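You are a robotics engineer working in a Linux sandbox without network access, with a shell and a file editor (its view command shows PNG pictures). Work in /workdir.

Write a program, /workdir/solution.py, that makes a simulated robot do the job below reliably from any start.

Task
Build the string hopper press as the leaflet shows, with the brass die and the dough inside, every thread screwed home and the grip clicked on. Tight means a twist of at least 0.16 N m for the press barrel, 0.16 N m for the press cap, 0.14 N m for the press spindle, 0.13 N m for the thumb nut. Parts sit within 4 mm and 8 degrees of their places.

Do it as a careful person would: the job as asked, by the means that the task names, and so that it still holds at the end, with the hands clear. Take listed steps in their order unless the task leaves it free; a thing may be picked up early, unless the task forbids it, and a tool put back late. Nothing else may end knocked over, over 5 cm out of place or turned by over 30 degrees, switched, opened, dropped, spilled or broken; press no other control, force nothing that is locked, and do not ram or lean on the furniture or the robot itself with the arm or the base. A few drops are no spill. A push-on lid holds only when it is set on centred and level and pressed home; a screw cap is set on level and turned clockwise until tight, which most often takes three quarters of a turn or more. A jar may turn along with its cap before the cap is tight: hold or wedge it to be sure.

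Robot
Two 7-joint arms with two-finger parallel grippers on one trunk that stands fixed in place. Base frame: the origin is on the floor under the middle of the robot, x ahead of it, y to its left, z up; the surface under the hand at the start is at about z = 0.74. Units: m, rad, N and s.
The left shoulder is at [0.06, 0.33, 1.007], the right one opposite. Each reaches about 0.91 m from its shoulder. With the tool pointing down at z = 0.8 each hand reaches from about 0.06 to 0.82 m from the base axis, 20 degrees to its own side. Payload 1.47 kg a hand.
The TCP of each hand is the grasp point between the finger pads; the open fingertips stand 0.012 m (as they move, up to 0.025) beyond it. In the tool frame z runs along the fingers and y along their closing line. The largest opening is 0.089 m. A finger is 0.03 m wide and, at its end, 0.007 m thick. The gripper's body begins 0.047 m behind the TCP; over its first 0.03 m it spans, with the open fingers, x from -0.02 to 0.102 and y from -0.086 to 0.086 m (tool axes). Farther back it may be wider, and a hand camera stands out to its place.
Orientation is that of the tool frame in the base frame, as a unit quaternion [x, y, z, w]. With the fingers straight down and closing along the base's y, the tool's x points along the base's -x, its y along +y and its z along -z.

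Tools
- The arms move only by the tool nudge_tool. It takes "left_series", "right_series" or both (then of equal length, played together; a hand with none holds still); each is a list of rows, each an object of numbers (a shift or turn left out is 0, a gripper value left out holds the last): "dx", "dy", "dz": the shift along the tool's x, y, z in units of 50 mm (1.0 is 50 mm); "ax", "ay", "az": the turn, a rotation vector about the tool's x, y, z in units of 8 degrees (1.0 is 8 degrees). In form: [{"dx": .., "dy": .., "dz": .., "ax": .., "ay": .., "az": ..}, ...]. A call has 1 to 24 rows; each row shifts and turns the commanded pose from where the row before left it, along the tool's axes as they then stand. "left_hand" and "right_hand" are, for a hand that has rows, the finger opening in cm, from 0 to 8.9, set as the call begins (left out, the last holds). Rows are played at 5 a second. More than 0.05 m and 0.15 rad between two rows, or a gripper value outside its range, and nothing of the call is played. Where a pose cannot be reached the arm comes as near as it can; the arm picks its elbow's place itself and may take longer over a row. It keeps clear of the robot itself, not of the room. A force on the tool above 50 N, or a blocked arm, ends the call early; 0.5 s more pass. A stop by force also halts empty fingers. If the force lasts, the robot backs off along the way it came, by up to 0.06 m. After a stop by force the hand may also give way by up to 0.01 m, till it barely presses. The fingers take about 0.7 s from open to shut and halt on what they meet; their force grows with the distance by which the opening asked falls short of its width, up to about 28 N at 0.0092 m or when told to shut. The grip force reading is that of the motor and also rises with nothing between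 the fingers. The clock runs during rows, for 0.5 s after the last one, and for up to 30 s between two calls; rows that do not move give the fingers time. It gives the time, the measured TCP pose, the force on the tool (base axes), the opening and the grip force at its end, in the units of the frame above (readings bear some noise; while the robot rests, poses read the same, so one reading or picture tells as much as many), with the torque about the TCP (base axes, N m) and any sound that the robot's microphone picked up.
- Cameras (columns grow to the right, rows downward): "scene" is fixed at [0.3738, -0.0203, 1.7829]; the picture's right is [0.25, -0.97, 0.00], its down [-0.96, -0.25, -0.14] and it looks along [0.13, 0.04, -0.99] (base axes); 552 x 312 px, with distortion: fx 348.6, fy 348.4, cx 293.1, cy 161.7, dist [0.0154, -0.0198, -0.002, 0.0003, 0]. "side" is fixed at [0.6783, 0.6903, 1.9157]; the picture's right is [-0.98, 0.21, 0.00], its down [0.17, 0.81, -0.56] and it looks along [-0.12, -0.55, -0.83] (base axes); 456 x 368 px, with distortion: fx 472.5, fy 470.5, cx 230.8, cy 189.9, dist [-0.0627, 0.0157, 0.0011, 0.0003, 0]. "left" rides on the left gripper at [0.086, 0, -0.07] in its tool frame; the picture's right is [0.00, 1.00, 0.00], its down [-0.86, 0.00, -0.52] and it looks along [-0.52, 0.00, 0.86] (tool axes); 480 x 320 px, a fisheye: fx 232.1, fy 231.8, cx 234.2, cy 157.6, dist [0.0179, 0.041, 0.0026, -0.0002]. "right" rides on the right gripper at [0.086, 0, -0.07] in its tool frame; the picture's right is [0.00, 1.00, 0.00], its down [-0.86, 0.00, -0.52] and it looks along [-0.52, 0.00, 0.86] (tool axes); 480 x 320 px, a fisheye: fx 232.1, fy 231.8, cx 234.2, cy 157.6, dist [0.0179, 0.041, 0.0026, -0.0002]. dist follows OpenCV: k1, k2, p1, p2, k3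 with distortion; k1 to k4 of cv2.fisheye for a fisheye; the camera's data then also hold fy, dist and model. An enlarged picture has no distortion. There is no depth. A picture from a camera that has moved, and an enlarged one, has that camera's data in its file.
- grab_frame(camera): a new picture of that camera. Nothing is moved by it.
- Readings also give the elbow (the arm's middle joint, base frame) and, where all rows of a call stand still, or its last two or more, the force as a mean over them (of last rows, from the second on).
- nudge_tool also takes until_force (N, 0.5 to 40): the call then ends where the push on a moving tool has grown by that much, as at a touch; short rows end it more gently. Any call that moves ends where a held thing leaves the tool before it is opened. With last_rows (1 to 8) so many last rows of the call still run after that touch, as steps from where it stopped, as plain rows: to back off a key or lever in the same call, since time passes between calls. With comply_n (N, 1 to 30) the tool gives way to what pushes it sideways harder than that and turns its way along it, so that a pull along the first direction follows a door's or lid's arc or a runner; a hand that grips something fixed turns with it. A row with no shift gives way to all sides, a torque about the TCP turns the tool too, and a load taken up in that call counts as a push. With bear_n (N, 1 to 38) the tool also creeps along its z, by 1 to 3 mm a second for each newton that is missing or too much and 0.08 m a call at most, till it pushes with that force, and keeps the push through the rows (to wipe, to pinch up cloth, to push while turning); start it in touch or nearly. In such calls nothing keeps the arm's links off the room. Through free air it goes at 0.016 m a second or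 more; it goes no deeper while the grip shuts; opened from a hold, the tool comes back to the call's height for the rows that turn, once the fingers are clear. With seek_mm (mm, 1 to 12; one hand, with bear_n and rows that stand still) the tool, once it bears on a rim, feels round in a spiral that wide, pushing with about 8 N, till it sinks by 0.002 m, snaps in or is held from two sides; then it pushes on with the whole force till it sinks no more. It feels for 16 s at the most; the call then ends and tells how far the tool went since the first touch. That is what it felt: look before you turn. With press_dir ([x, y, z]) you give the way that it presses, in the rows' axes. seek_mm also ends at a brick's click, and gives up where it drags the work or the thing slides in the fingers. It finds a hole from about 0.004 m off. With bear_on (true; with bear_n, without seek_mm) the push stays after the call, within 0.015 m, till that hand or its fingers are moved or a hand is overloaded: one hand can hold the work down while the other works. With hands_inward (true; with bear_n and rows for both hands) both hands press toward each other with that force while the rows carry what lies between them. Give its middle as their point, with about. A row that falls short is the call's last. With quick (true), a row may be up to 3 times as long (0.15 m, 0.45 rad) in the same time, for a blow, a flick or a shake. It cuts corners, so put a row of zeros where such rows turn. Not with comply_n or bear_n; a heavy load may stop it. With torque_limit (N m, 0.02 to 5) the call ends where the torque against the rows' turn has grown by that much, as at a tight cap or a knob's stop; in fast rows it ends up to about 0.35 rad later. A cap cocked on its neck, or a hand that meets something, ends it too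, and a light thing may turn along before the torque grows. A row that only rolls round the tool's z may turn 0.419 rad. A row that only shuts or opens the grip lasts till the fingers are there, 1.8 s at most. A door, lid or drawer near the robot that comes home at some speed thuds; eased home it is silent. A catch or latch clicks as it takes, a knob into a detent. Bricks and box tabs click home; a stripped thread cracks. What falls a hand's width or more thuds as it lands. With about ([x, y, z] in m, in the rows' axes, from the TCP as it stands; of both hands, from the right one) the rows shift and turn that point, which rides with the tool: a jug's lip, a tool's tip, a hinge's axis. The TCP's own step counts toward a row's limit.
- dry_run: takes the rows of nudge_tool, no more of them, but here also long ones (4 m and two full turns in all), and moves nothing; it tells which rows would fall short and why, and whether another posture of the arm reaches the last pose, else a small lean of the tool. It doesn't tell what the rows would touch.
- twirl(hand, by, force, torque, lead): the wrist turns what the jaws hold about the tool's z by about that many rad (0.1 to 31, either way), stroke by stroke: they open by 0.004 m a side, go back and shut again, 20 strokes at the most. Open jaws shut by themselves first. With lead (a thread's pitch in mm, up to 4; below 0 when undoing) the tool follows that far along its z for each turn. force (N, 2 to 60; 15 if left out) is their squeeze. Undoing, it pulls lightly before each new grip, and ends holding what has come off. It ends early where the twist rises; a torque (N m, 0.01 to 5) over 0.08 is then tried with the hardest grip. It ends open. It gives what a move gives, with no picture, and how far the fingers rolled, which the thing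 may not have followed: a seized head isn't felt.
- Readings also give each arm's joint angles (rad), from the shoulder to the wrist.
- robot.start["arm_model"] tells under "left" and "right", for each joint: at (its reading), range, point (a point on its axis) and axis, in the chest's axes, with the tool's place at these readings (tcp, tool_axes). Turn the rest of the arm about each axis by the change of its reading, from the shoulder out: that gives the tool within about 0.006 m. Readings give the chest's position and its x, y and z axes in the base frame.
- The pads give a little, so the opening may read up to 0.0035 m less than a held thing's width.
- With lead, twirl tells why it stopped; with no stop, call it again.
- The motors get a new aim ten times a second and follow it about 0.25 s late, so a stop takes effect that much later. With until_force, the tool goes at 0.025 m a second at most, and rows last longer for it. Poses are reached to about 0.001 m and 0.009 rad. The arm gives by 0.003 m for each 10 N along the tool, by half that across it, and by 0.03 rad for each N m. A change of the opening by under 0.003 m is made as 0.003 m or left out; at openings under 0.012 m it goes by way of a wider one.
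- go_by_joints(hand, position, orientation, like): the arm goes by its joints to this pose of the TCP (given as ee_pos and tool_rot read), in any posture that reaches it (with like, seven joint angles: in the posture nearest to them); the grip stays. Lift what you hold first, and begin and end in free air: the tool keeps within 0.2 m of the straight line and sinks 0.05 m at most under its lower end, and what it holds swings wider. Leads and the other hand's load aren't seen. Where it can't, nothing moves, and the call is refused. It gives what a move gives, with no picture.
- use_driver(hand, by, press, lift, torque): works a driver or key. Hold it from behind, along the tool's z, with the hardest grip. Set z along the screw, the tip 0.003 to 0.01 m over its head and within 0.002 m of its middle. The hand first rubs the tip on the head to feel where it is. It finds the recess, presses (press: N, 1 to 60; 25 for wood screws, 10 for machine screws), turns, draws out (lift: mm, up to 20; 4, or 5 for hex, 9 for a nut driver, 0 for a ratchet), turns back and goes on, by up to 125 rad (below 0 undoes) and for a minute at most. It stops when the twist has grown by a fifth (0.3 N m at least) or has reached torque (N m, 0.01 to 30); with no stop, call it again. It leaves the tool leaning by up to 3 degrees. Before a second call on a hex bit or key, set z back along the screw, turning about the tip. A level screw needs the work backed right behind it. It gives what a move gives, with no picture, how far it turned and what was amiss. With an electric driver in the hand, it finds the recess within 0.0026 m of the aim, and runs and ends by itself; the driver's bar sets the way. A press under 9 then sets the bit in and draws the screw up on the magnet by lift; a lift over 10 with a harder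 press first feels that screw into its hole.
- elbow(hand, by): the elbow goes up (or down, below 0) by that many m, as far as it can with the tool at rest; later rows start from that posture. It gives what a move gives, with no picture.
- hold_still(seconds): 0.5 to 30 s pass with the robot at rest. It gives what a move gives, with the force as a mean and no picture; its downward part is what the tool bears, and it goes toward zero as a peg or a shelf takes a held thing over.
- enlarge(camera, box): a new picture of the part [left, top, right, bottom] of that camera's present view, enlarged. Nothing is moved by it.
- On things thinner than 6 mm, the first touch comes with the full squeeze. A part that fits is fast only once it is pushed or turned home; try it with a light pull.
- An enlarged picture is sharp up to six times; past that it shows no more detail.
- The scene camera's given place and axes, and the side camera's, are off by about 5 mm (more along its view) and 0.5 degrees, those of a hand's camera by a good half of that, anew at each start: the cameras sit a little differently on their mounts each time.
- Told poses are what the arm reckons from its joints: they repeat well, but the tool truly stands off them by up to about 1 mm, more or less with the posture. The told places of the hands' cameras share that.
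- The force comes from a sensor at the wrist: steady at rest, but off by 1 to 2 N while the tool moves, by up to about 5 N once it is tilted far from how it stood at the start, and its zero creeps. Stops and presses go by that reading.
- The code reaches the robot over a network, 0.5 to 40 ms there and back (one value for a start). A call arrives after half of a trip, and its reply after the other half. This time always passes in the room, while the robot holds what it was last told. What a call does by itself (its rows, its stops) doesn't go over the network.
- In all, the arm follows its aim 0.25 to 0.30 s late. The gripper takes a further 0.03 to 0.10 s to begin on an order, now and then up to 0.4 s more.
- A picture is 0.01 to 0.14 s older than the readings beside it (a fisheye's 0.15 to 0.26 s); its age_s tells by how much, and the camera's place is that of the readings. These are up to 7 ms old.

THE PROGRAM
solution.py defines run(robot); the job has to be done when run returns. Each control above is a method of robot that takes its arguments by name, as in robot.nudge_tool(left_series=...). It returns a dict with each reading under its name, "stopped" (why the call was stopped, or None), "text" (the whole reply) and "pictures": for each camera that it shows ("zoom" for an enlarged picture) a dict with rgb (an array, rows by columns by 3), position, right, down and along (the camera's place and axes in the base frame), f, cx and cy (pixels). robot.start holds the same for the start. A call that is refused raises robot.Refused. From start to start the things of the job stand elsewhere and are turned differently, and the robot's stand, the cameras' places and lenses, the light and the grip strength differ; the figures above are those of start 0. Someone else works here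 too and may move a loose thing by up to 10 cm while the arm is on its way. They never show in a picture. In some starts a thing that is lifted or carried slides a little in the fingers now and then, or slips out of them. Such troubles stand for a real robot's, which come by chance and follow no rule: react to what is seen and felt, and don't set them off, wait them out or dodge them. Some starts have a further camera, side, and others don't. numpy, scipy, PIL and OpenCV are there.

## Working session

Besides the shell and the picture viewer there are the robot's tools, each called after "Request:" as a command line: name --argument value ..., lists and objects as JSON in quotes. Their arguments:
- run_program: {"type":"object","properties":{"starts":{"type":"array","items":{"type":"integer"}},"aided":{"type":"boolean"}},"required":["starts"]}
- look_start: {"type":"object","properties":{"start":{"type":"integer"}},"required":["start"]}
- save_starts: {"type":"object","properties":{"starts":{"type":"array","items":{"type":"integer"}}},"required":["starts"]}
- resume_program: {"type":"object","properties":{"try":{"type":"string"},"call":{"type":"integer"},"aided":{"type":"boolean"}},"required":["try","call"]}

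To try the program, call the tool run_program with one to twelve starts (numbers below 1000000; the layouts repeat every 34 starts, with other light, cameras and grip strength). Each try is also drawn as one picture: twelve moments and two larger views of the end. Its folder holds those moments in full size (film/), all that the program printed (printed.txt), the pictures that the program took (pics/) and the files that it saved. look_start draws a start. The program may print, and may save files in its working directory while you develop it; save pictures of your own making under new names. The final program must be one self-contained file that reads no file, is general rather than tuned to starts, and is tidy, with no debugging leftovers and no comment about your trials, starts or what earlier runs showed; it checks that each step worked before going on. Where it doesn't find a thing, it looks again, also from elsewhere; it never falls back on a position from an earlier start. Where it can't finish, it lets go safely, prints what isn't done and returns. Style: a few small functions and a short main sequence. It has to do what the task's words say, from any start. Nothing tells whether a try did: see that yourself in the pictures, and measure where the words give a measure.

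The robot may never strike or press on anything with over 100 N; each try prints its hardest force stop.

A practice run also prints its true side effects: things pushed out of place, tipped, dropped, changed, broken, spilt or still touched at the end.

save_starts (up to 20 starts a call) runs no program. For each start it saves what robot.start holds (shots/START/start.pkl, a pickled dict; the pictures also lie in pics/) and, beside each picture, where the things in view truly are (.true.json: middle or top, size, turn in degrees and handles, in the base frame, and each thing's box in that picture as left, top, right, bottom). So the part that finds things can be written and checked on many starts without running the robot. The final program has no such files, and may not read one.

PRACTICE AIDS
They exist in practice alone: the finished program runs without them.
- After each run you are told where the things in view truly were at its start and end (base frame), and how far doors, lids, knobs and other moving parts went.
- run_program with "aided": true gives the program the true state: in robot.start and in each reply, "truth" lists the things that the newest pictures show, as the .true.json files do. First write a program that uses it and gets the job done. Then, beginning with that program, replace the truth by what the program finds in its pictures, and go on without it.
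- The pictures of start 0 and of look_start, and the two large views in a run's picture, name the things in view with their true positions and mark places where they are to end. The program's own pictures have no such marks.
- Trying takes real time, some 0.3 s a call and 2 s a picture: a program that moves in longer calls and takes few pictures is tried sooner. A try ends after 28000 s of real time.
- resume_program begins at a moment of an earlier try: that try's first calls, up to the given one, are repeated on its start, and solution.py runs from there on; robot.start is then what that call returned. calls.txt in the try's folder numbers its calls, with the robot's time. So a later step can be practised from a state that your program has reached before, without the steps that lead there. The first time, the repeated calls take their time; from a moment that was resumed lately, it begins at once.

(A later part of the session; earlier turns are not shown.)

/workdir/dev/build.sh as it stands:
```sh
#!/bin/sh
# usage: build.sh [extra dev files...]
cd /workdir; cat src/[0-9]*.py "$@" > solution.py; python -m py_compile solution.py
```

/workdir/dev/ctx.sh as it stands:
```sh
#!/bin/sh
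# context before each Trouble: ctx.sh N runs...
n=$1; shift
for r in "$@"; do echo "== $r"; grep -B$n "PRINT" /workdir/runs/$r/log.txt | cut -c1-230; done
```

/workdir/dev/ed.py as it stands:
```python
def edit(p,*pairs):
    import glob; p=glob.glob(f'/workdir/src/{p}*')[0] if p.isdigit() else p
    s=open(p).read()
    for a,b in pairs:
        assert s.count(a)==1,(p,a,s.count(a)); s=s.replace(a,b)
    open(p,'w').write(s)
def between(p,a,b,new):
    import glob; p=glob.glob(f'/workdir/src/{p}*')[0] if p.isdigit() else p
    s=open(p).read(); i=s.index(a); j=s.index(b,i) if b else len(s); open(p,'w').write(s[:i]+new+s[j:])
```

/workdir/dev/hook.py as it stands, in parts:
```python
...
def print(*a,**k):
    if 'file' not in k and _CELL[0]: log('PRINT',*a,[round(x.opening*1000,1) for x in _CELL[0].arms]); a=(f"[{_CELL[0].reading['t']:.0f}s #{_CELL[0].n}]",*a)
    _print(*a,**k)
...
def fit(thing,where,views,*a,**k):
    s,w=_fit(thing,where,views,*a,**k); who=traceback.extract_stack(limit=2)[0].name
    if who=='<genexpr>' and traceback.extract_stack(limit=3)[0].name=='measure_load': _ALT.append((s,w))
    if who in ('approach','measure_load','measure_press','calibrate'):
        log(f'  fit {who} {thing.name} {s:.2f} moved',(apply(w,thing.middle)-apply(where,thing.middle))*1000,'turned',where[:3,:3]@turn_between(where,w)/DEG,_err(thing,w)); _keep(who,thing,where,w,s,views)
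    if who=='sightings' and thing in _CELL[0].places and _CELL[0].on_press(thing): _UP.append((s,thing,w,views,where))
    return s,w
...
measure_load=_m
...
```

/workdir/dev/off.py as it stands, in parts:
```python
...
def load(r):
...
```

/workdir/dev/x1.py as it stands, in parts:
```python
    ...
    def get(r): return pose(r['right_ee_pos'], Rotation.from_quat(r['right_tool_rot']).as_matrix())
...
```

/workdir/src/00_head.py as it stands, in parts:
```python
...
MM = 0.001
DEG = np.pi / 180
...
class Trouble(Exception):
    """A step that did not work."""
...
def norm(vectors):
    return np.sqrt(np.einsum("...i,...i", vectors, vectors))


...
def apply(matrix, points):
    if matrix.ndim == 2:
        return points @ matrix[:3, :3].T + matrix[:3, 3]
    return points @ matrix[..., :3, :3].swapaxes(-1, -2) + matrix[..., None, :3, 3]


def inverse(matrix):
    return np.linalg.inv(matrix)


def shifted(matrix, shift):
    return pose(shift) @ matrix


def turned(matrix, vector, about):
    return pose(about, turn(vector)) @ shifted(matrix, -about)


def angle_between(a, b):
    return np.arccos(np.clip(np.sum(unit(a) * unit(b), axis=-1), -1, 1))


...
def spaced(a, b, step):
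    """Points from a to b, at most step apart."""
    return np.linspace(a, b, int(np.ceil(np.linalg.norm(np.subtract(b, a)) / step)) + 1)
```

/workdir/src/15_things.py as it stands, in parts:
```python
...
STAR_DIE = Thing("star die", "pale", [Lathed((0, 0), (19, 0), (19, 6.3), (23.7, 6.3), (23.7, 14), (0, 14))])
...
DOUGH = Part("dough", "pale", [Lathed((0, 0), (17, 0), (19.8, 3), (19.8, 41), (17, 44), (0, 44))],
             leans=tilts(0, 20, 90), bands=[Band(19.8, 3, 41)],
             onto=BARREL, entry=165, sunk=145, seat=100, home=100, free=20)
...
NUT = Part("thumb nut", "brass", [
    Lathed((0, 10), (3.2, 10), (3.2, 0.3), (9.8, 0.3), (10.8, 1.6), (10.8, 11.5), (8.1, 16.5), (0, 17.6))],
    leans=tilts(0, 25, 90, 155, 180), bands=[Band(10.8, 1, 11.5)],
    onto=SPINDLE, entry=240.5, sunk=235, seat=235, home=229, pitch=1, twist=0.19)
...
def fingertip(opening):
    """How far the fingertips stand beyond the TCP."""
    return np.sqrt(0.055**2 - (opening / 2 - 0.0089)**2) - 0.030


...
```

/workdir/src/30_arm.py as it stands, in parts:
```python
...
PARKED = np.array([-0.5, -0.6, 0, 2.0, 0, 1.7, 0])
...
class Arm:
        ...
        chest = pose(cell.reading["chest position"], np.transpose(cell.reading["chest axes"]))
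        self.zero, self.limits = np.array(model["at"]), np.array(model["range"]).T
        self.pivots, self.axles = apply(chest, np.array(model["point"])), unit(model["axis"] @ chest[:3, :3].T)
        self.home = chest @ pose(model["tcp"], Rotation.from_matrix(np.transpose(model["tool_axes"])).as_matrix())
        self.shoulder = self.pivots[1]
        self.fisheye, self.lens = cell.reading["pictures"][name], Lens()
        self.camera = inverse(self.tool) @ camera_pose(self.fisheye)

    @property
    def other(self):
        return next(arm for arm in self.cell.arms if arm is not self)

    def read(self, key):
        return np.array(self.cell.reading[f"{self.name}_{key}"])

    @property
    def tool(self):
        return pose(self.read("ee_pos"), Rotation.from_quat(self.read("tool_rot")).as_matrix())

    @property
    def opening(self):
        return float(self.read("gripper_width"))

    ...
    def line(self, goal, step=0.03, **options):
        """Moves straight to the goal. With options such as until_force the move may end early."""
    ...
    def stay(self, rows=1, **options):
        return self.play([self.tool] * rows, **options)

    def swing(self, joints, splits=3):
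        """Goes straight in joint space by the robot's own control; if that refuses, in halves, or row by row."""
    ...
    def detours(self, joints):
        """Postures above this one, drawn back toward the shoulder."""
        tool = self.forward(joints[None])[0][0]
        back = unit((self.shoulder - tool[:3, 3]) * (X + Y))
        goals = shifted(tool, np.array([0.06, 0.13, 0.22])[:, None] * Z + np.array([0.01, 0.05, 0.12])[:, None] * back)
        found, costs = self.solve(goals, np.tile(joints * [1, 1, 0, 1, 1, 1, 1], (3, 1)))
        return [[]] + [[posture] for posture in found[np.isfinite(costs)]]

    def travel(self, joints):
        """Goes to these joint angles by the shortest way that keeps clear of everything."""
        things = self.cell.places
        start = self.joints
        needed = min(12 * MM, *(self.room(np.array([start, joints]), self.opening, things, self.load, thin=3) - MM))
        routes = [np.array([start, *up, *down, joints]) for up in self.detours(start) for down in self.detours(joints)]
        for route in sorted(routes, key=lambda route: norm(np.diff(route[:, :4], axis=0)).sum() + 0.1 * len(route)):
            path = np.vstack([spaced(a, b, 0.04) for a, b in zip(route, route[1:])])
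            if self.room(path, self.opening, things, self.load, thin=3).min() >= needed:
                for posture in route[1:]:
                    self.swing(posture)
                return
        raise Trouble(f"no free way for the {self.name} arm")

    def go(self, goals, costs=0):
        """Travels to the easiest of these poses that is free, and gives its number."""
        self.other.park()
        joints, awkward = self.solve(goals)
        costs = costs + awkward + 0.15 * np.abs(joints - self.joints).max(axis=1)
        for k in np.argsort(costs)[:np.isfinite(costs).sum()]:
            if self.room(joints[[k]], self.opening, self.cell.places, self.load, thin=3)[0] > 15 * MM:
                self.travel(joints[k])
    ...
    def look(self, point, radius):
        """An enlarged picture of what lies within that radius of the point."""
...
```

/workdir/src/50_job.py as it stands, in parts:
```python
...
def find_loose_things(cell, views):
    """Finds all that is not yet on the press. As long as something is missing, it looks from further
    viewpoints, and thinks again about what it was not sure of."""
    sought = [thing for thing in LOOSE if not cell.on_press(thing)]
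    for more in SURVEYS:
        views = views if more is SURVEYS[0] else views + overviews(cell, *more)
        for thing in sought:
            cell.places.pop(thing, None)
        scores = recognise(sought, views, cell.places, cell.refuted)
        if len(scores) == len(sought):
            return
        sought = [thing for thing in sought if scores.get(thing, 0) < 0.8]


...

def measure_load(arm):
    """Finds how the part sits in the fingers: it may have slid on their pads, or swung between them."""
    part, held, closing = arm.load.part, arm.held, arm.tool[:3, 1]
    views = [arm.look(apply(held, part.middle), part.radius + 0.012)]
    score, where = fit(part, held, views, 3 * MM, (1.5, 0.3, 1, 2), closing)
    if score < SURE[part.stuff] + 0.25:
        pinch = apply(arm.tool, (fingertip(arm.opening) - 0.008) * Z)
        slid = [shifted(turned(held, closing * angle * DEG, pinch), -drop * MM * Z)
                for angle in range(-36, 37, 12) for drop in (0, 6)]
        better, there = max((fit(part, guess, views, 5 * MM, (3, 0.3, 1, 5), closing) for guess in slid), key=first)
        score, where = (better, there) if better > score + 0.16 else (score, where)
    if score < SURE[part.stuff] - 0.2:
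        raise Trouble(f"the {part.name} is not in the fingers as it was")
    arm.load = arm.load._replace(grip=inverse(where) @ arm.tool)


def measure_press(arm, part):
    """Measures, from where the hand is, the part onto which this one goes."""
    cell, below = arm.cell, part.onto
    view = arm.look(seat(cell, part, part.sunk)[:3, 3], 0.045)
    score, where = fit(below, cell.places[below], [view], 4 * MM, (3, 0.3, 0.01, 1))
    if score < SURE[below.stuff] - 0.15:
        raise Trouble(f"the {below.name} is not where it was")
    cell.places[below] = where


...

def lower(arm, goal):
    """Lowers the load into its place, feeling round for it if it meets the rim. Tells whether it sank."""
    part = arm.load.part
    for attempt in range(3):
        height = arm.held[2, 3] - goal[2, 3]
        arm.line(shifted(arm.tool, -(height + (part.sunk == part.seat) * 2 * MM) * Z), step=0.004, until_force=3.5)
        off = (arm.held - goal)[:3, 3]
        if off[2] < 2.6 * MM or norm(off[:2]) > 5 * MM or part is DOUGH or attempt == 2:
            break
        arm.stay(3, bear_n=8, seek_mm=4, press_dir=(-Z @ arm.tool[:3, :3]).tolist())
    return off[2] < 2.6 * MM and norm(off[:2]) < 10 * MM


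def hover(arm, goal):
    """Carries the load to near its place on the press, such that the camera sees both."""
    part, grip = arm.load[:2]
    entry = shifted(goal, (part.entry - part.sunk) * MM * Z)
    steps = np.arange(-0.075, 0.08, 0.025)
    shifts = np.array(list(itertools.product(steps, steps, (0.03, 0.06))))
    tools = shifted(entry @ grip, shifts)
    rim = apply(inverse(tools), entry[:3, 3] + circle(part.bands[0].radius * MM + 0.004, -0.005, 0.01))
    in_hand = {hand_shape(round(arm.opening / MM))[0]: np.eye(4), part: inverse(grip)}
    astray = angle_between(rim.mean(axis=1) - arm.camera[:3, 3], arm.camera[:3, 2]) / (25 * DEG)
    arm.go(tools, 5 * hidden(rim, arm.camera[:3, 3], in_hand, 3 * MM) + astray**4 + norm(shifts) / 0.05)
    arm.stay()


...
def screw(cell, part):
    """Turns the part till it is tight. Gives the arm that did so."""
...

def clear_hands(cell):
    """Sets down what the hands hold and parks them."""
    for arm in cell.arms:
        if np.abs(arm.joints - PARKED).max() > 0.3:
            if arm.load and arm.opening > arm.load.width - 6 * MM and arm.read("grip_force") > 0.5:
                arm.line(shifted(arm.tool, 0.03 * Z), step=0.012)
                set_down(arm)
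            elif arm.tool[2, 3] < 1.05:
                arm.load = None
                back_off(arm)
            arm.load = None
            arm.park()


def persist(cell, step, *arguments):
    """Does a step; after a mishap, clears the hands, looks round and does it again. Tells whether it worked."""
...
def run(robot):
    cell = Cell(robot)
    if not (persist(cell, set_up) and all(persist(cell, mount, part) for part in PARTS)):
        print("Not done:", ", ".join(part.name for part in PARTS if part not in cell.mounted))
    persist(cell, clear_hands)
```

```bash
cd /workdir && python - <<'EOF'
import sys; sys.path.insert(0,'dev')
from ed import *
between('50','def lower(','def hover(','''def lower(arm, goal):
    """Lowers the load gently into its place, feeling round for it if it meets the rim. Tells whether it sank."""
    part = arm.load.part
    for force in (2, 3, 4):
        if force > 2:
            arm.stay(3, bear_n=force, seek_mm=4, press_dir=(-Z @ arm.tool[:3, :3]).tolist())
        height = arm.held[2, 3] - goal[2, 3] + (part.sunk == part.seat) * 2 * MM
        arm.line(shifted(arm.tool, -height * Z), step=MM, until_force=force)
        off = (arm.held - goal)[:3, 3]
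        if off[2] < 2.6 * MM or norm(off[:2]) > 5 * MM:
            break
    return off[2] < 2.6 * MM and norm(off[:2]) < 10 * MM


''')
between('50','def measure_load(','def measure_press(','''def measure_load(arm):
    """Finds how the part sits in the fingers: it may have slid on their pads, or swung between them."""
    part, held, closing = arm.load.part, arm.held, arm.tool[:3, 1]
    views = [arm.look(apply(held, part.middle), part.radius + 0.012)]
    score, where = fit(part, held, views, 4 * MM, (2, 0.3, 1, 5), closing)
    pinch = apply(arm.tool, (fingertip(arm.opening) - 0.008) * Z)
    slid = [shifted(turned(held, closing * angle * DEG, pinch), -drop * MM * Z)
            for angle in range(-36, 37, 12) for drop in (0, 6)]
    better, there = max((fit(part, guess, views, 5 * MM, (3, 0.3, 1, 5), closing) for guess in slid), key=first)
    arm.load = arm.load._replace(grip=inverse(there if better > score + 0.25 else where) @ arm.tool)


''')
edit('50',('''        measure_load(arm)
        if angle_between(arm.held[:3, 2], Z) > 30 * DEG:
            raise Trouble(f"the {part.name} has turned in the fingers")
''','''        if part is not DOUGH:
            measure_load(arm)
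        if not arm.loaded or angle_between(arm.held[:3, 2], Z) > 30 * DEG:
            raise Trouble(f"the {part.name} has slipped in the fingers")
'''),
('sought = [thing for thing in sought if scores.get(thing, 0) < 0.8]','sought = [thing for thing in sought if scores.get(thing, 0) < 0.8 or thing is STAR_DIE]'),
('if arm.load and arm.opening > arm.load.width - 6 * MM and arm.read("grip_force") > 0.5:','if arm.loaded:'),
('''def clear_hands(cell):''','''def check_threads(cell):
    """Tries the thumb nut once more: its twist passes through every thread of the press."""
    screw(cell, NUT)


def clear_hands(cell):'''),
('''    persist(cell, clear_hands)
''','''    elif not persist(cell, check_threads):
        print("Not done: the last check that the threads are tight")
    persist(cell, clear_hands)
'''))
edit('30',('''    @property
    def held(self):''','''    @property
    def loaded(self):
        """Whether the load is still felt in the fingers."""
        return self.load is not None and self.opening > 2.5 * MM and self.read("grip_force") > 0.5

    @property
    def held(self):'''))
between('30','    def travel(','    def go(','''    def travel(self, joints):
        """Goes to these joint angles by the shortest way that keeps well clear of everything, or else by
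        the widest. Near its ends a way may be as narrow as they are."""
        ways = itertools.product(self.detours(self.joints), ([], [PARKED]), self.detours(joints))
        routes = [np.array([self.joints, *up, *via, *down, joints]) for up, via, down in ways]
        best = (-np.inf, None)
        for route in sorted(routes, key=lambda route: norm(np.diff(route[:, :4], axis=0)).sum() + 0.1 * len(route)):
            path = np.vstack([spaced(a, b, 0.04) for a, b in zip(route, route[1:])])
            room = self.room(path, self.opening, self.cell.places, self.load, thin=3)
            widening = np.arange(len(path)) * MM
            wanted = np.minimum(room[0] + widening, room[-1] + widening[::-1]).clip(max=20 * MM)
            if room.min() > min(room[0], room[-1], 10 * MM) - MM:
                best = max(best, ((room - wanted).min(), route), key=first)
            if best[0] > -MM:
                break
        if best[1] is None:
            raise Trouble(f"no free way for the {self.name} arm")
        for posture in best[1][1:]:
            self.swing(posture)

''')
EOF
sh dev/build.sh dev/hook.py; free -m
```

```text
               total        used        free      shared  buff/cache   available
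Mem:            3984         338        3689          13         161        3646
Swap:              0           0           0
```

Request:
run_program --starts '[22,25,28,30,32,33,12]' --aided true

```text
start 22: the program ran to its end; ended at 1194 s after 502 calls; force stops 0; side effects: none; picture: runs/030_start22/film.png
truly, at the start (base frame, m): press stand middle [0.607, 0.062, 0.796], turned -92.0 degrees; brass die middle [0.599, 0.336, 0.757], turned 85.0 degrees; rice dough roll middle [0.718, 0.407, 0.76], turned -178.0 degrees; press piston middle [0.608, 0.202, 0.76], turned 88.0 degrees; press crank middle [0.641, -0.246, 0.76], turned -36.0 degrees; press barrel middle [0.681, 0.215, 0.777], turned -143.0 degrees; press cap middle [0.591, -0.078, 0.767], turned 88.0 degrees; press spindle middle [0.711, -0.11, 0.762], turned -142.0 degrees; thumb nut middle [0.528, -0.168, 0.759], turned -7.0 degrees; crank grip middle [0.717, -0.193, 0.761], turned 93.0 degrees; steel star die middle [0.527, 0.3, 0.757], turned 88.0 degrees; green napkin middle [0.588, -0.513, 0.763], its own corners [[0.603, -0.517, 0.741], [0.621, -0.41, 0.741], [0.556, -0.445, 0.754], [0.571, -0.633, 0.741]], 23% lying open; beech board middle [0.607, 0.062, 0.757], turned -92.0 degrees
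truly, at the end (base frame, m): press stand middle [0.583, 0.053, 0.796], turned -90.0 degrees; brass die middle [0.583, 0.053, 0.843], turned 36.0 degrees; rice dough roll middle [0.584, 0.052, 0.872], turned -30.0 degrees; press piston middle [0.583, 0.052, 0.904], turned 86.0 degrees; press crank middle [0.574, 0.08, 0.979], turned 106.0 degrees; press barrel middle [0.583, 0.053, 0.873], turned 1.0 degrees; press cap middle [0.583, 0.053, 0.92], turned 126.0 degrees; press spindle middle [0.583, 0.053, 0.953], turned -73.0 degrees; thumb nut middle [0.583, 0.053, 0.988], turned 34.0 degrees; crank grip middle [0.566, 0.108, 0.992], turned 147.0 degrees
[329s #159] Trouble: the dough is not where it was

start 25: the program ran to its end; ended at 1182 s after 515 calls; force stops 0; side effects: none; picture: runs/030_start25/film.png
truly, at the start (base frame, m): press stand middle [0.663, -0.047, 0.796], turned -90.0 degrees; brass die middle [0.628, 0.084, 0.757], turned -10.0 degrees; rice dough roll middle [0.754, 0.231, 0.772], turned 176.0 degrees; press piston middle [0.79, -0.079, 0.76], turned -92.0 degrees; press crank middle [0.668, -0.36, 0.756], turned -1.0 degrees; press barrel middle [0.748, 0.093, 0.792], turned 90.0 degrees; press cap middle [0.653, -0.187, 0.767], turned 90.0 degrees; press spindle middle [0.794, -0.021, 0.761], turned 9.0 degrees; thumb nut middle [0.772, -0.33, 0.759], turned -113.0 degrees; crank grip middle [0.521, -0.206, 0.761], turned 8.0 degrees; steel star die middle [0.573, 0.188, 0.757], turned 90.0 degrees
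truly, at the end (base frame, m): press stand middle [0.625, -0.041, 0.796], turned -90.0 degrees; brass die middle [0.625, -0.041, 0.843], turned -32.0 degrees; rice dough roll middle [0.625, -0.042, 0.872], turned 148.0 degrees; press piston middle [0.624, -0.042, 0.904], turned -127.0 degrees; press crank middle [0.602, -0.058, 0.979], turned -144.0 degrees; press barrel middle [0.625, -0.041, 0.873], turned 81.0 degrees; press cap middle [0.625, -0.041, 0.92], turned 116.0 degrees; press spindle middle [0.625, -0.041, 0.953], turned -144.0 degrees; thumb nut middle [0.625, -0.041, 0.988], turned -98.0 degrees; crank grip middle [0.578, -0.075, 0.992], turned 109.0 degrees
[415s #217] Trouble: the cap is not where it was
[1060s #436] Trouble: stopped (right hand): the held thing left the tool; the commanded pose is now the measured one

start 28: the program ran to its end; ended at 1177 s after 493 calls; force stops 0; side effects: none; picture: runs/030_start28/film.png
truly, at the start (base frame, m): press stand middle [0.663, -0.047, 0.796], turned -90.0 degrees; brass die middle [0.551, 0.084, 0.757], turned -100.0 degrees; rice dough roll middle [0.717, 0.303, 0.76], turned 6.0 degrees; press piston middle [0.746, 0.118, 0.76], turned 155.0 degrees; press crank middle [0.524, -0.181, 0.762], turned 68.0 degrees; press barrel middle [0.652, 0.167, 0.777], turned 87.0 degrees; press cap middle [0.693, -0.21, 0.767], turned -144.0 degrees; press spindle middle [0.787, 0.028, 0.762], turned -133.0 degrees; thumb nut middle [0.669, -0.319, 0.759], turned 108.0 degrees; crank grip middle [0.565, -0.285, 0.761], turned -37.0 degrees
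truly, at the end (base frame, m): press stand middle [0.629, -0.045, 0.796], turned -95.0 degrees; brass die middle [0.629, -0.045, 0.843], turned -96.0 degrees; rice dough roll middle [0.629, -0.046, 0.872], turned 4.0 degrees; press piston middle [0.629, -0.045, 0.904], turned 88.0 degrees; press crank middle [0.613, -0.021, 0.979], turned 122.0 degrees; press barrel middle [0.629, -0.045, 0.873], turned -163.0 degrees; press cap middle [0.629, -0.045, 0.92], turned -131.0 degrees; press spindle middle [0.629, -0.045, 0.953], turned -147.0 degrees; thumb nut middle [0.629, -0.045, 0.988], turned 135.0 degrees; crank grip middle [0.598, 0.004, 0.992], turned -72.0 degrees
[833s #368] Trouble: the thumb nut is not where it was

start 30: the program ran to its end; ended at 1225 s after 504 calls; force stops 0; side effects: none; picture: runs/030_start30/film.png
truly, at the start (base frame, m): press stand middle [0.643, 0.035, 0.796], turned -180.0 degrees; brass die middle [0.479, 0.196, 0.757], turned 51.0 degrees; rice dough roll middle [0.728, 0.303, 0.772], turned 144.0 degrees; press piston middle [0.607, 0.179, 0.76], turned 90.0 degrees; press crank middle [0.551, -0.293, 0.752], turned -177.0 degrees; press barrel middle [0.725, 0.188, 0.777], turned 63.0 degrees; press cap middle [0.615, -0.108, 0.767], turned 110.0 degrees; press spindle middle [0.728, -0.138, 0.762], turned 11.0 degrees; thumb nut middle [0.451, -0.127, 0.754], turned -39.0 degrees; crank grip middle [0.622, -0.197, 0.761], turned 122.0 degrees; steel star die middle [0.522, 0.275, 0.757], turned 90.0 degrees; beech board middle [0.612, 0.039, 0.757], turned -90.0 degrees
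truly, at the end (base frame, m): press stand middle [0.598, 0.016, 0.796], turned -177.0 degrees; brass die middle [0.598, 0.015, 0.843], turned 79.0 degrees; rice dough roll middle [0.597, 0.015, 0.872], turned 122.0 degrees; press piston middle [0.597, 0.015, 0.904], turned 82.0 degrees; press crank middle [0.575, 0.0, 0.979], turned -146.0 degrees; press barrel middle [0.598, 0.016, 0.873], turned -104.0 degrees; press cap middle [0.598, 0.016, 0.92], turned 120.0 degrees; press spindle middle [0.598, 0.016, 0.953], turned -56.0 degrees; thumb nut middle [0.598, 0.016, 0.988], turned -126.0 degrees; crank grip middle [0.55, -0.017, 0.992], turned 106.0 degrees
[347s #164] Trouble: the dough is not where it was

start 32: the program ran to its end; ended at 1134 s after 469 calls; force stops 0; side effects: none; picture: runs/030_start32/film.png
truly, at the start (base frame, m): press stand middle [0.663, 0.053, 0.796], turned -90.0 degrees; brass die middle [0.639, 0.35, 0.757], turned 180.0 degrees; rice dough roll middle [0.71, 0.332, 0.772], turned -81.0 degrees; press piston middle [0.788, 0.117, 0.76], turned -150.0 degrees; press crank middle [0.5, -0.122, 0.76], turned 3.0 degrees; press barrel middle [0.659, 0.183, 0.777], turned -132.0 degrees; press cap middle [0.659, -0.081, 0.767], turned -164.0 degrees; press spindle middle [0.797, -0.097, 0.762], turned -31.0 degrees; thumb nut middle [0.664, -0.264, 0.749], turned 151.0 degrees; crank grip middle [0.623, -0.147, 0.761], turned 151.0 degrees; steel star die middle [0.573, 0.288, 0.757], turned 90.0 degrees; beech board middle [0.663, 0.053, 0.757], turned -90.0 degrees
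truly, at the end (base frame, m): press stand middle [0.594, 0.023, 0.796], turned -90.0 degrees; brass die middle [0.595, 0.023, 0.843], turned 120.0 degrees; rice dough roll middle [0.594, 0.021, 0.872], turned -103.0 degrees; press piston middle [0.595, 0.023, 0.904], turned -117.0 degrees; press crank middle [0.568, 0.032, 0.979], turned 160.0 degrees; press barrel middle [0.594, 0.023, 0.873], turned 81.0 degrees; press cap middle [0.594, 0.023, 0.92], turned -121.0 degrees; press spindle middle [0.594, 0.023, 0.953], turned -19.0 degrees; thumb nut middle [0.594, 0.023, 0.988], turned 152.0 degrees; crank grip middle [0.54, 0.042, 0.992], turned -124.0 degrees
[405s #219] Trouble: the fingers missed the cap

start 33: the program ran to its end; ended at 1297 s after 557 calls; force stops 0; side effects: none; picture: runs/030_start33/film.png
truly, at the start (base frame, m): press stand middle [0.614, -0.063, 0.796], turned -178.0 degrees; brass die middle [0.488, 0.116, 0.757], turned -123.0 degrees; rice dough roll middle [0.632, 0.305, 0.76], turned 178.0 degrees; press piston middle [0.624, 0.161, 0.76], turned -156.0 degrees; press crank middle [0.727, -0.268, 0.762], turned 173.0 degrees; press barrel middle [0.728, 0.095, 0.777], turned -92.0 degrees; press cap middle [0.597, -0.22, 0.767], turned 154.0 degrees; press spindle middle [0.733, -0.037, 0.762], turned 125.0 degrees; thumb nut middle [0.595, -0.327, 0.759], turned 151.0 degrees; crank grip middle [0.678, -0.371, 0.751], turned -71.0 degrees; steel star die middle [0.528, 0.192, 0.757], turned 90.0 degrees
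truly, at the end (base frame, m): press stand middle [0.614, -0.063, 0.796], turned -178.0 degrees; brass die middle [0.614, -0.063, 0.843], turned -171.0 degrees; rice dough roll middle [0.616, -0.062, 0.872], turned 176.0 degrees; press piston middle [0.615, -0.063, 0.904], turned 91.0 degrees; press crank middle [0.586, -0.062, 0.979], turned 176.0 degrees; press barrel middle [0.614, -0.063, 0.873], turned 48.0 degrees; press cap middle [0.614, -0.063, 0.92], turned 161.0 degrees; press spindle middle [0.614, -0.063, 0.953], turned -4.0 degrees; thumb nut middle [0.614, -0.063, 0.988], turned -177.0 degrees; crank grip middle [0.557, -0.06, 0.992], turned 18.0 degrees
[602s #285] Trouble: the spindle is not where it was
[1123s #453] Trouble: stopped (right hand): the held thing left the tool; the commanded pose is now the measured one

start 12: the program ran to its end; ended at 1085 s after 451 calls; force stops 0; side effects: none; picture: runs/030_start12/film.png
truly, at the start (base frame, m): press stand middle [0.679, 0.045, 0.796], turned -174.0 degrees; brass die middle [0.542, 0.194, 0.757], turned 86.0 degrees; rice dough roll middle [0.651, 0.386, 0.762], turned -56.0 degrees; press piston middle [0.636, 0.175, 0.76], turned 34.0 degrees; press crank middle [0.513, -0.1, 0.762], turned -90.0 degrees; press barrel middle [0.729, 0.217, 0.777], turned 97.0 degrees; press cap middle [0.601, -0.149, 0.767], turned 107.0 degrees; press spindle middle [0.726, -0.118, 0.762], turned 44.0 degrees; thumb nut middle [0.595, -0.232, 0.759], turned 102.0 degrees; crank grip middle [0.688, -0.203, 0.761], turned -64.0 degrees; steel star die middle [0.523, 0.288, 0.757], turned 90.0 degrees; beech board middle [0.613, 0.053, 0.757], turned -90.0 degrees;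 green napkin middle [0.588, -0.513, 0.763], its own corners [[0.603, -0.517, 0.741], [0.621, -0.41, 0.741], [0.556, -0.445, 0.754], [0.571, -0.633, 0.741]], 23% lying open
truly, at the end (base frame, m): press stand middle [0.605, 0.012, 0.796], turned -171.0 degrees; brass die middle [0.604, 0.012, 0.843], turned 58.0 degrees; rice dough roll middle [0.604, 0.012, 0.872], turned -114.0 degrees; press piston middle [0.605, 0.012, 0.904], turned 5.0 degrees; press crank middle [0.58, -0.002, 0.979], turned -149.0 degrees; press barrel middle [0.605, 0.012, 0.873], turned -100.0 degrees; press cap middle [0.605, 0.012, 0.92], turned 136.0 degrees; press spindle middle [0.604, 0.012, 0.953], turned 121.0 degrees; thumb nut middle [0.604, 0.012, 0.988], turned 148.0 degrees; crank grip middle [0.555, -0.018, 0.992], turned -78.0 degrees
```

```bash
cd /workdir; sh dev/ctx.sh 7 030_start22 030_start25 030_start28 030_start30 030_start32 030_start33 2>&1 | cut -c1-220; for s in 22 25 28 30 32 33 12; do echo == $s; grep -E "rolled|heard|seek|lower.*False|TAKEN" runs/030_start$s/log.txt | cut -c1-260 | tail -12; done | head -70
```

```text
== 030_start22
[313s #148]   seen barrel [0.98, 0.33] [582.8  53.9 830.3] tilt 0.0 yaw -31 moved [-0.2 -0.3  0.2] ERR [-0.2  0.9 -0.2]
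[313s #148]   upright barrel 0.98 [582.8  53.9 830.3] tilt 0.0 yaw -30 ERR [-0.2  0.9 -0.2]
[313s #148] mount dough
[321s #155]   seen dough [0.41, 0.44, 0.11, 0.05, 0.13, 0.33, 0.44, 0.44, 0.44, 0.44, 0.44, 0.44, 0.44] [717.9 386.7 760.2] tilt 90.0 yaw 1 moved [ 1.1  1.5 -2.4] ERR [-74.6 -59.3   0.2]
[321s #155] plan_hold left dough cost 3.5 w 40/52 lean 30 slant 60 tip [-0.1 -7.6 35.2] cpu 3
[321s #155] plan_seat left [582.8  53.9 894.6] tilt 0.0 yaw -30 cpu 0
[329s #159]   fit approach dough -0.11 moved [0.6 0.1 0. ] turned [-0. -0. -0.] ERR [-74.  -59.2   0.2]
[329s #159] PRINT Trouble: the dough is not where it was [51.2, 88.8]
== 030_start25
[393s #206]   seen piston [0.52, 0.38] [625.2 -42.7 894.2] tilt 4.0 yaw 151 moved [ 0.  -1.4  0.5] ERR [ 0.5 -0.6 -0.1]
[393s #206]   upright piston 0.80 [624.  -42.  894.1] tilt 0.0 yaw 151 ERR [ 0.  -0.  -0.2]
[393s #206] mount cap
[401s #213]   seen cap [1.03, 0.02, 0.3, 0.06, 0.36, 0.2, 0.26, 1.02, 1.03, 1.03, 0.11, 0.33, 0.32] [ 652.2 -187.1  749.4] tilt 0.1 yaw 30 moved [-0.8 -0.2  0.4] ERR [-0.8 -0.1 -0.8]
[401s #213] plan_hold right cap cost 1.1 w 24/36 lean 0 slant 0 tip [-0.  -0.  20.2] cpu 6
[401s #213] plan_seat right [624.5 -41.2 908.7] tilt 0.0 yaw 149 cpu 0
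[415s #217]   fit approach cap -0.15 moved [-0.6 -0.  -0. ] turned [-0. -0.  0.] ERR [-28.4  82.9  -0.8]
[415s #217] PRINT Trouble: the cap is not where it was [87.9, 35.7]
--
[1043s #427] plan_seat right [577.8 -75.2 977.7] tilt 0.0 yaw 36 cpu 0
[1052s #431]   fit approach grip 0.59 moved [0.2 0.1 0. ] turned [ 0.  -0.   0.1] ERR [0.3 1.5 0.5]
[1056s #434] grasp right w 22.9 f 28.4 cpu 0
[1058s #435] plan_seat right [577.8 -75.2 977.7] tilt 0.0 yaw 36 cpu 0
[1058s #435] set_on right
[1060s #436]   stop go_by_joints stopped (right hand): the held thing left the tool; the commanded pose is now the measured one
[1060s #436]    ['heard: thud']
[1060s #436] PRINT Trouble: stopped (right hand): the held thing left the tool; the commanded pose is now the measured one [87.6, 0.0]
== 030_start28
[816s #358]   seen crank [1.03, 0.63] [628.1 -45.8 968. ] tilt 7.4 yaw 134 moved [-1.1  1.1 -2.1] ERR [-0.5 -0.3 -1.2]
[816s #358]   upright crank 0.66 [629.3 -44.6 963.9] tilt 0.1 yaw 137 ERR [ 0.5 -1.  -1.7]
[816s #358] mount thumb nut
[822s #364]   seen thumb nut [0.46, 0.8, 0.81, 0.42, 0.8, 0.42, 0.44, 0.8, 0.8, 0.8, 0.45, 0.44, 0.45] [ 666.2 -318.4  749.4] tilt 1.0 yaw -2 moved [-2.9  0.7 -0.3] ERR [-0.7 -0.2 -0.7]
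[822s #364] plan_hold right thumb nut cost 1.7 w 22/34 lean 1 slant 0 tip [ 0.  -0.   4.2] cpu 6
[822s #364] plan_seat right [628.7 -45.5 984.3] tilt 0.0 yaw -15 cpu 0
[833s #368]   fit approach thumb nut -0.04 moved [-0.4  0.1 -0. ] turned [ 0. -0. -0.] ERR [-59.1 -15.2  -0.7]
[833s #368] PRINT Trouble: the thumb nut is not where it was [87.1, 33.6]
== 030_start30
[330s #153]   seen barrel [0.52, 0.28] [597.8  15.6 824.7] tilt 0.0 yaw 148 moved [-0.2 -0.1 -5. ] ERR [-0.2 -0.3 -5.8]
[330s #153]   upright barrel 1.03 [597.8  15.6 829.9] tilt 0.1 yaw 151 ERR [-0.2 -0.3 -0.6]
[330s #153] mount dough
[339s #160]   seen dough [0.84, 0.84, 0.41, 0.41, 0.84, 0.84, 0.84, 0.84, 0.84, 0.84, 0.41, 0.41, 0.41] [727.3 302.9 750. ] tilt 0.0 yaw 4 moved [-2.6 -1.5 -4.9] ERR [ 0.4 -0.1  0. ]
[339s #160] plan_hold left dough cost 0.6 w 40/52 lean 0 slant 0 tip [ 0. -0. 22.] cpu 3
[339s #160] plan_seat left [597.8  15.6 894.6] tilt 0.0 yaw -29 cpu 0
[347s #164]   fit approach dough -0.06 moved [ 0.3 -0.   0. ] turned [0. 0. 0.] ERR [83.6  1.9  0. ]
[347s #164] PRINT Trouble: the dough is not where it was [51.7, 88.8]
== 030_start32
[374s #202]   seen piston [0.54, 0.28] [594.7  24.1 895. ] tilt 6.7 yaw -3 moved [0.9 1.2 1.4] ERR [1.2 2.2 0.7]
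[374s #202]   upright piston 0.77 [594.5  23.6 894.1] tilt 0.0 yaw 0 ERR [ 0.5  0.6 -0.2]
[374s #202] mount cap
[386s #210]   seen cap [1.04, -0.02, -0.02, 0.12, 0.24, 0.26, 0.23, 1.04, 1.04, 1.04, 0.28, 0.16, 0.1] [658.3 -81.4 749.1] tilt 0.1 yaw 24 moved [-0.9  0.1  1.1] ERR [-0.7 -0.3 -1.1]
[386s #210] plan_hold right cap cost 0.9 w 24/36 lean 0 slant 0 tip [-0.  -0.  20.2] cpu 6
[386s #210] plan_seat right [594.2  24.  908.6] tilt 0.0 yaw -30 cpu 0
[399s #215]   fit approach cap 0.91 moved [ 0.2 -0.1  0. ] turned [-0.  0.  0.] ERR [-0.5 -0.4 -1.1]
[405s #219] PRINT Trouble: the fingers missed the cap [87.8, 36.0]
== 030_start33
[574s #265]   stop nudge_tool stopped in row 3 (right hand): it sank and bears again, or is held from two sides; the commanded pose is now the measured one
[574s #265]   seek ['the right tool went since the first touch: [0.0022, 0.0032, -0.0184]']
[578s #266] lower right True off [ 2.5  4.1 -2.9] force [-0.4  0.8 -2. ] cpu 0
[579s #267]    ['heard: thud']
[596s #278]   seen stand [0.87] [613.7 -62.8 749.7] tilt 0.0 yaw 0 moved [-1.   0.2 -0.4] ERR [-0.3  0.2 -0.3]
[602s #285]   seen spindle [-0.0, 0.07, 0.06, 0.09, 0.08] [ 623.2  -78.8 1006.6] tilt 171.2 yaw -21 moved [  9.9 -10.1   5.1] ERR [ 173.6 -119.   215.4]
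[602s #285]   upright spindle -0.01 [613.4 -65.4 927. ] tilt 0.0 yaw -3 ERR [ 164.4 -111.4  210.6]
[602s #285] PRINT Trouble: the spindle is not where it was [87.6, 88.0]
--
[1106s #444] plan_hold left grip none cpu 3
[1114s #448]   fit approach grip 0.71 moved [ 0.1 -0.   0. ] turned [ 0.  -0.1 -0.1] ERR [-1.3  0.8 -0.2]
[1119s #451] grasp right w 21.2 f 27.6 cpu 0
[1120s #452] plan_seat right None cpu 0
[1120s #452] set_down right
[1120s #452] plan_rest right [ 427.9 -163.8  748.4] tilt 69.7 yaw -152 cpu 1
[1123s #453]   stop go_by_joints stopped (right hand): the held thing left the tool; the commanded pose is now the measured one
[1123s #453] PRINT Trouble: stopped (right hand): the held thing left the tool; the commanded pose is now the measured one [87.6, 0.0]
== 22
[306s #141]    ['fingers rolled: 0.524', 'stopped: the twist at the wrist rose to the torque asked for']
[444s #226]   seek ['the left tool went since the first touch: [-0.0012, 0.0004, -0.0183]']
[580s #275]    ['fingers rolled: 18.5']
[602s #276]    ['fingers rolled: 0.471', 'stopped: the twist at the wrist rose to the torque asked for']
[695s #331]   seek ['the right tool went since the first touch: [0.0004, -0.0006, -0.0082]']
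[778s #348]    ['fingers rolled: 18.675']
[822s #349]    ['fingers rolled: 6.318', 'stopped: the twist at the wrist rose to the torque asked for']
[1003s #429]    ['fingers rolled: 18.675']
[1079s #430]    ['fingers rolled: 18.064', 'stopped: the twist at the wrist rose to the torque asked for']
[1136s #469]   seek ['the right tool went since the first touch: [-0.0001, -0.0004, -0.0132]']
[1162s #485]    ['heard: snap']
[1189s #500]    ['fingers rolled: 0.017', 'stopped: the twist at the wrist rose to the torque asked for']
== 25
[285s #133]    ['fingers rolled: 17.802', 'stopped: the twist at the wrist rose to the torque asked for']
[563s #269]    ['fingers rolled: 17.907', 'stopped: the twist at the wrist rose to the torque asked for']
[639s #304]   seek ['the left tool went since the first touch: [-0.0001, 0.0003, -0.0001]']
[729s #322]    ['fingers rolled: 18.675']
[765s #323]    ['fingers rolled: 5.393', 'stopped: the twist at the wrist rose to the torque asked for']
[814s #354]   seek ['the right tool went since the first touch: [-0.0001, 0.0008, -0.0098]']
[946s #405]    ['fingers rolled: 18.675']
[1021s #406]    ['fingers rolled: 17.959', 'stopped: the twist at the wrist rose to the torque asked for']
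[1060s #436]    ['heard: thud']
[1123s #481]   seek ['the right tool went since the first touch: [-0.0009, -0.0006, -0.0001]']
[1147s #496]    ['heard: snap']
[1177s #513]    ['fingers rolled: 0.017', 'stopped: the twist at the wrist rose to the torque asked for']
== 28
[521s #242]    ['fingers rolled: 0.017', 'stopped: the twist at the wrist rose to the torque asked for']
[622s #297]   seek ['the left tool went since the first touch: [0.0003, 0.0003, -0.0082]']
[711s #315]    ['fingers rolled: 18.675']
[754s #316]    ['fingers rolled: 6.144', 'stopped: the twist at the wrist rose to the torque asked for']
[805s #349]   seek ['the right tool went since the first touch: [-0.0001, -0.0001, -0.0092]']
[893s #405]   seek ['the right tool went since the first touch: [-0.0004, -0.0003, -0.0043]']
[972s #421]    ['fingers rolled: 18.675']
[1040s #422]    ['fingers rolled: 18.85']
[1062s #423]    ['fingers rolled: 0.541', 'stopped: the twist at the wrist rose to the torque asked for']
[1117s #460]   seek ['the right tool went since the first touch: [-0.0003, -0.0003, -0.0132]']
[1143s #476]    ['heard: snap']
[1171s #491]    ['fingers rolled: 0.017', 'stopped: the twist at the wrist rose to the torque asked for']
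== 30
[228s #128]   seek ['the left tool went since the first touch: [-0.0009, 0.0008, -0.0046]']
[320s #145]    ['fingers rolled: 17.802', 'stopped: the twist at the wrist rose to the torque asked for']
[605s #281]    ['fingers rolled: 18.047', 'stopped: the twist at the wrist rose to the torque asked for']
[703s #334]   seek ['the right tool went since the first touch: [-0.0007, 0.0003, -0.0085]']
[786s #351]    ['fingers rolled: 18.5']
[830s #352]    ['fingers rolled: 6.336', 'stopped: the twist at the wrist rose to the torque asked for']
[1005s #431]    ['fingers rolled: 18.675']
[1074s #432]    ['fingers rolled: 18.85']
[1093s #433]    ['fingers rolled: 0.367', 'stopped: the twist at the wrist rose to the torque asked for']
[1171s #473]   seek ['the right tool went since the first touch: [-0.0009, 0.0005, -0.0005]']
[1191s #487]    ['heard: snap']
[1220s #502]    ['fingers rolled: 0.262', 'stopped: the twist at the wrist rose to the torque asked for']
== 32
[185s #115]   seek ['the left tool went since the first touch: [-0.0015, 0.0001, -0.0051]']
[277s #132]    ['fingers rolled: 17.785', 'stopped: the twist at the wrist rose to the torque asked for']
[545s #270]    ['fingers rolled: 18.675']
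[566s #271]    ['fingers rolled: 0.175', 'stopped: the twist at the wrist rose to the torque asked for']
[710s #317]    ['fingers rolled: 18.675']
[754s #318]    ['fingers rolled: 6.144', 'stopped: the twist at the wrist rose to the torque asked for']
[928s #396]    ['fingers rolled: 18.5']
[997s #397]    ['fingers rolled: 18.85']
[1018s #398]    ['fingers rolled: 0.541', 'stopped: the twist at the wrist rose to the torque asked for']
[1078s #437]   seek ['the right tool went since the first touch: [0.0003, 0.0, -0.0133]']
[1102s #452]    ['heard: snap']
[1129s #467]    ['fingers rolled: 0.017', 'stopped: the twist at the wrist rose to the torque asked for']
== 33
[554s #259]   alt 0.64 [548.  -50.7 963.1] tilt 12.0 yaw 33 ERR [ 4.5 -5.2 -5.1] truth tilt 1 TAKEN
[574s #265]   seek ['the right tool went since the first touch: [0.0022, 0.0032, -0.0184]']
[579s #267]    ['heard: thud']
[688s #325]   seek ['the right tool went since the first touch: [-0.0021, 0.0003, -0.0002]']
```

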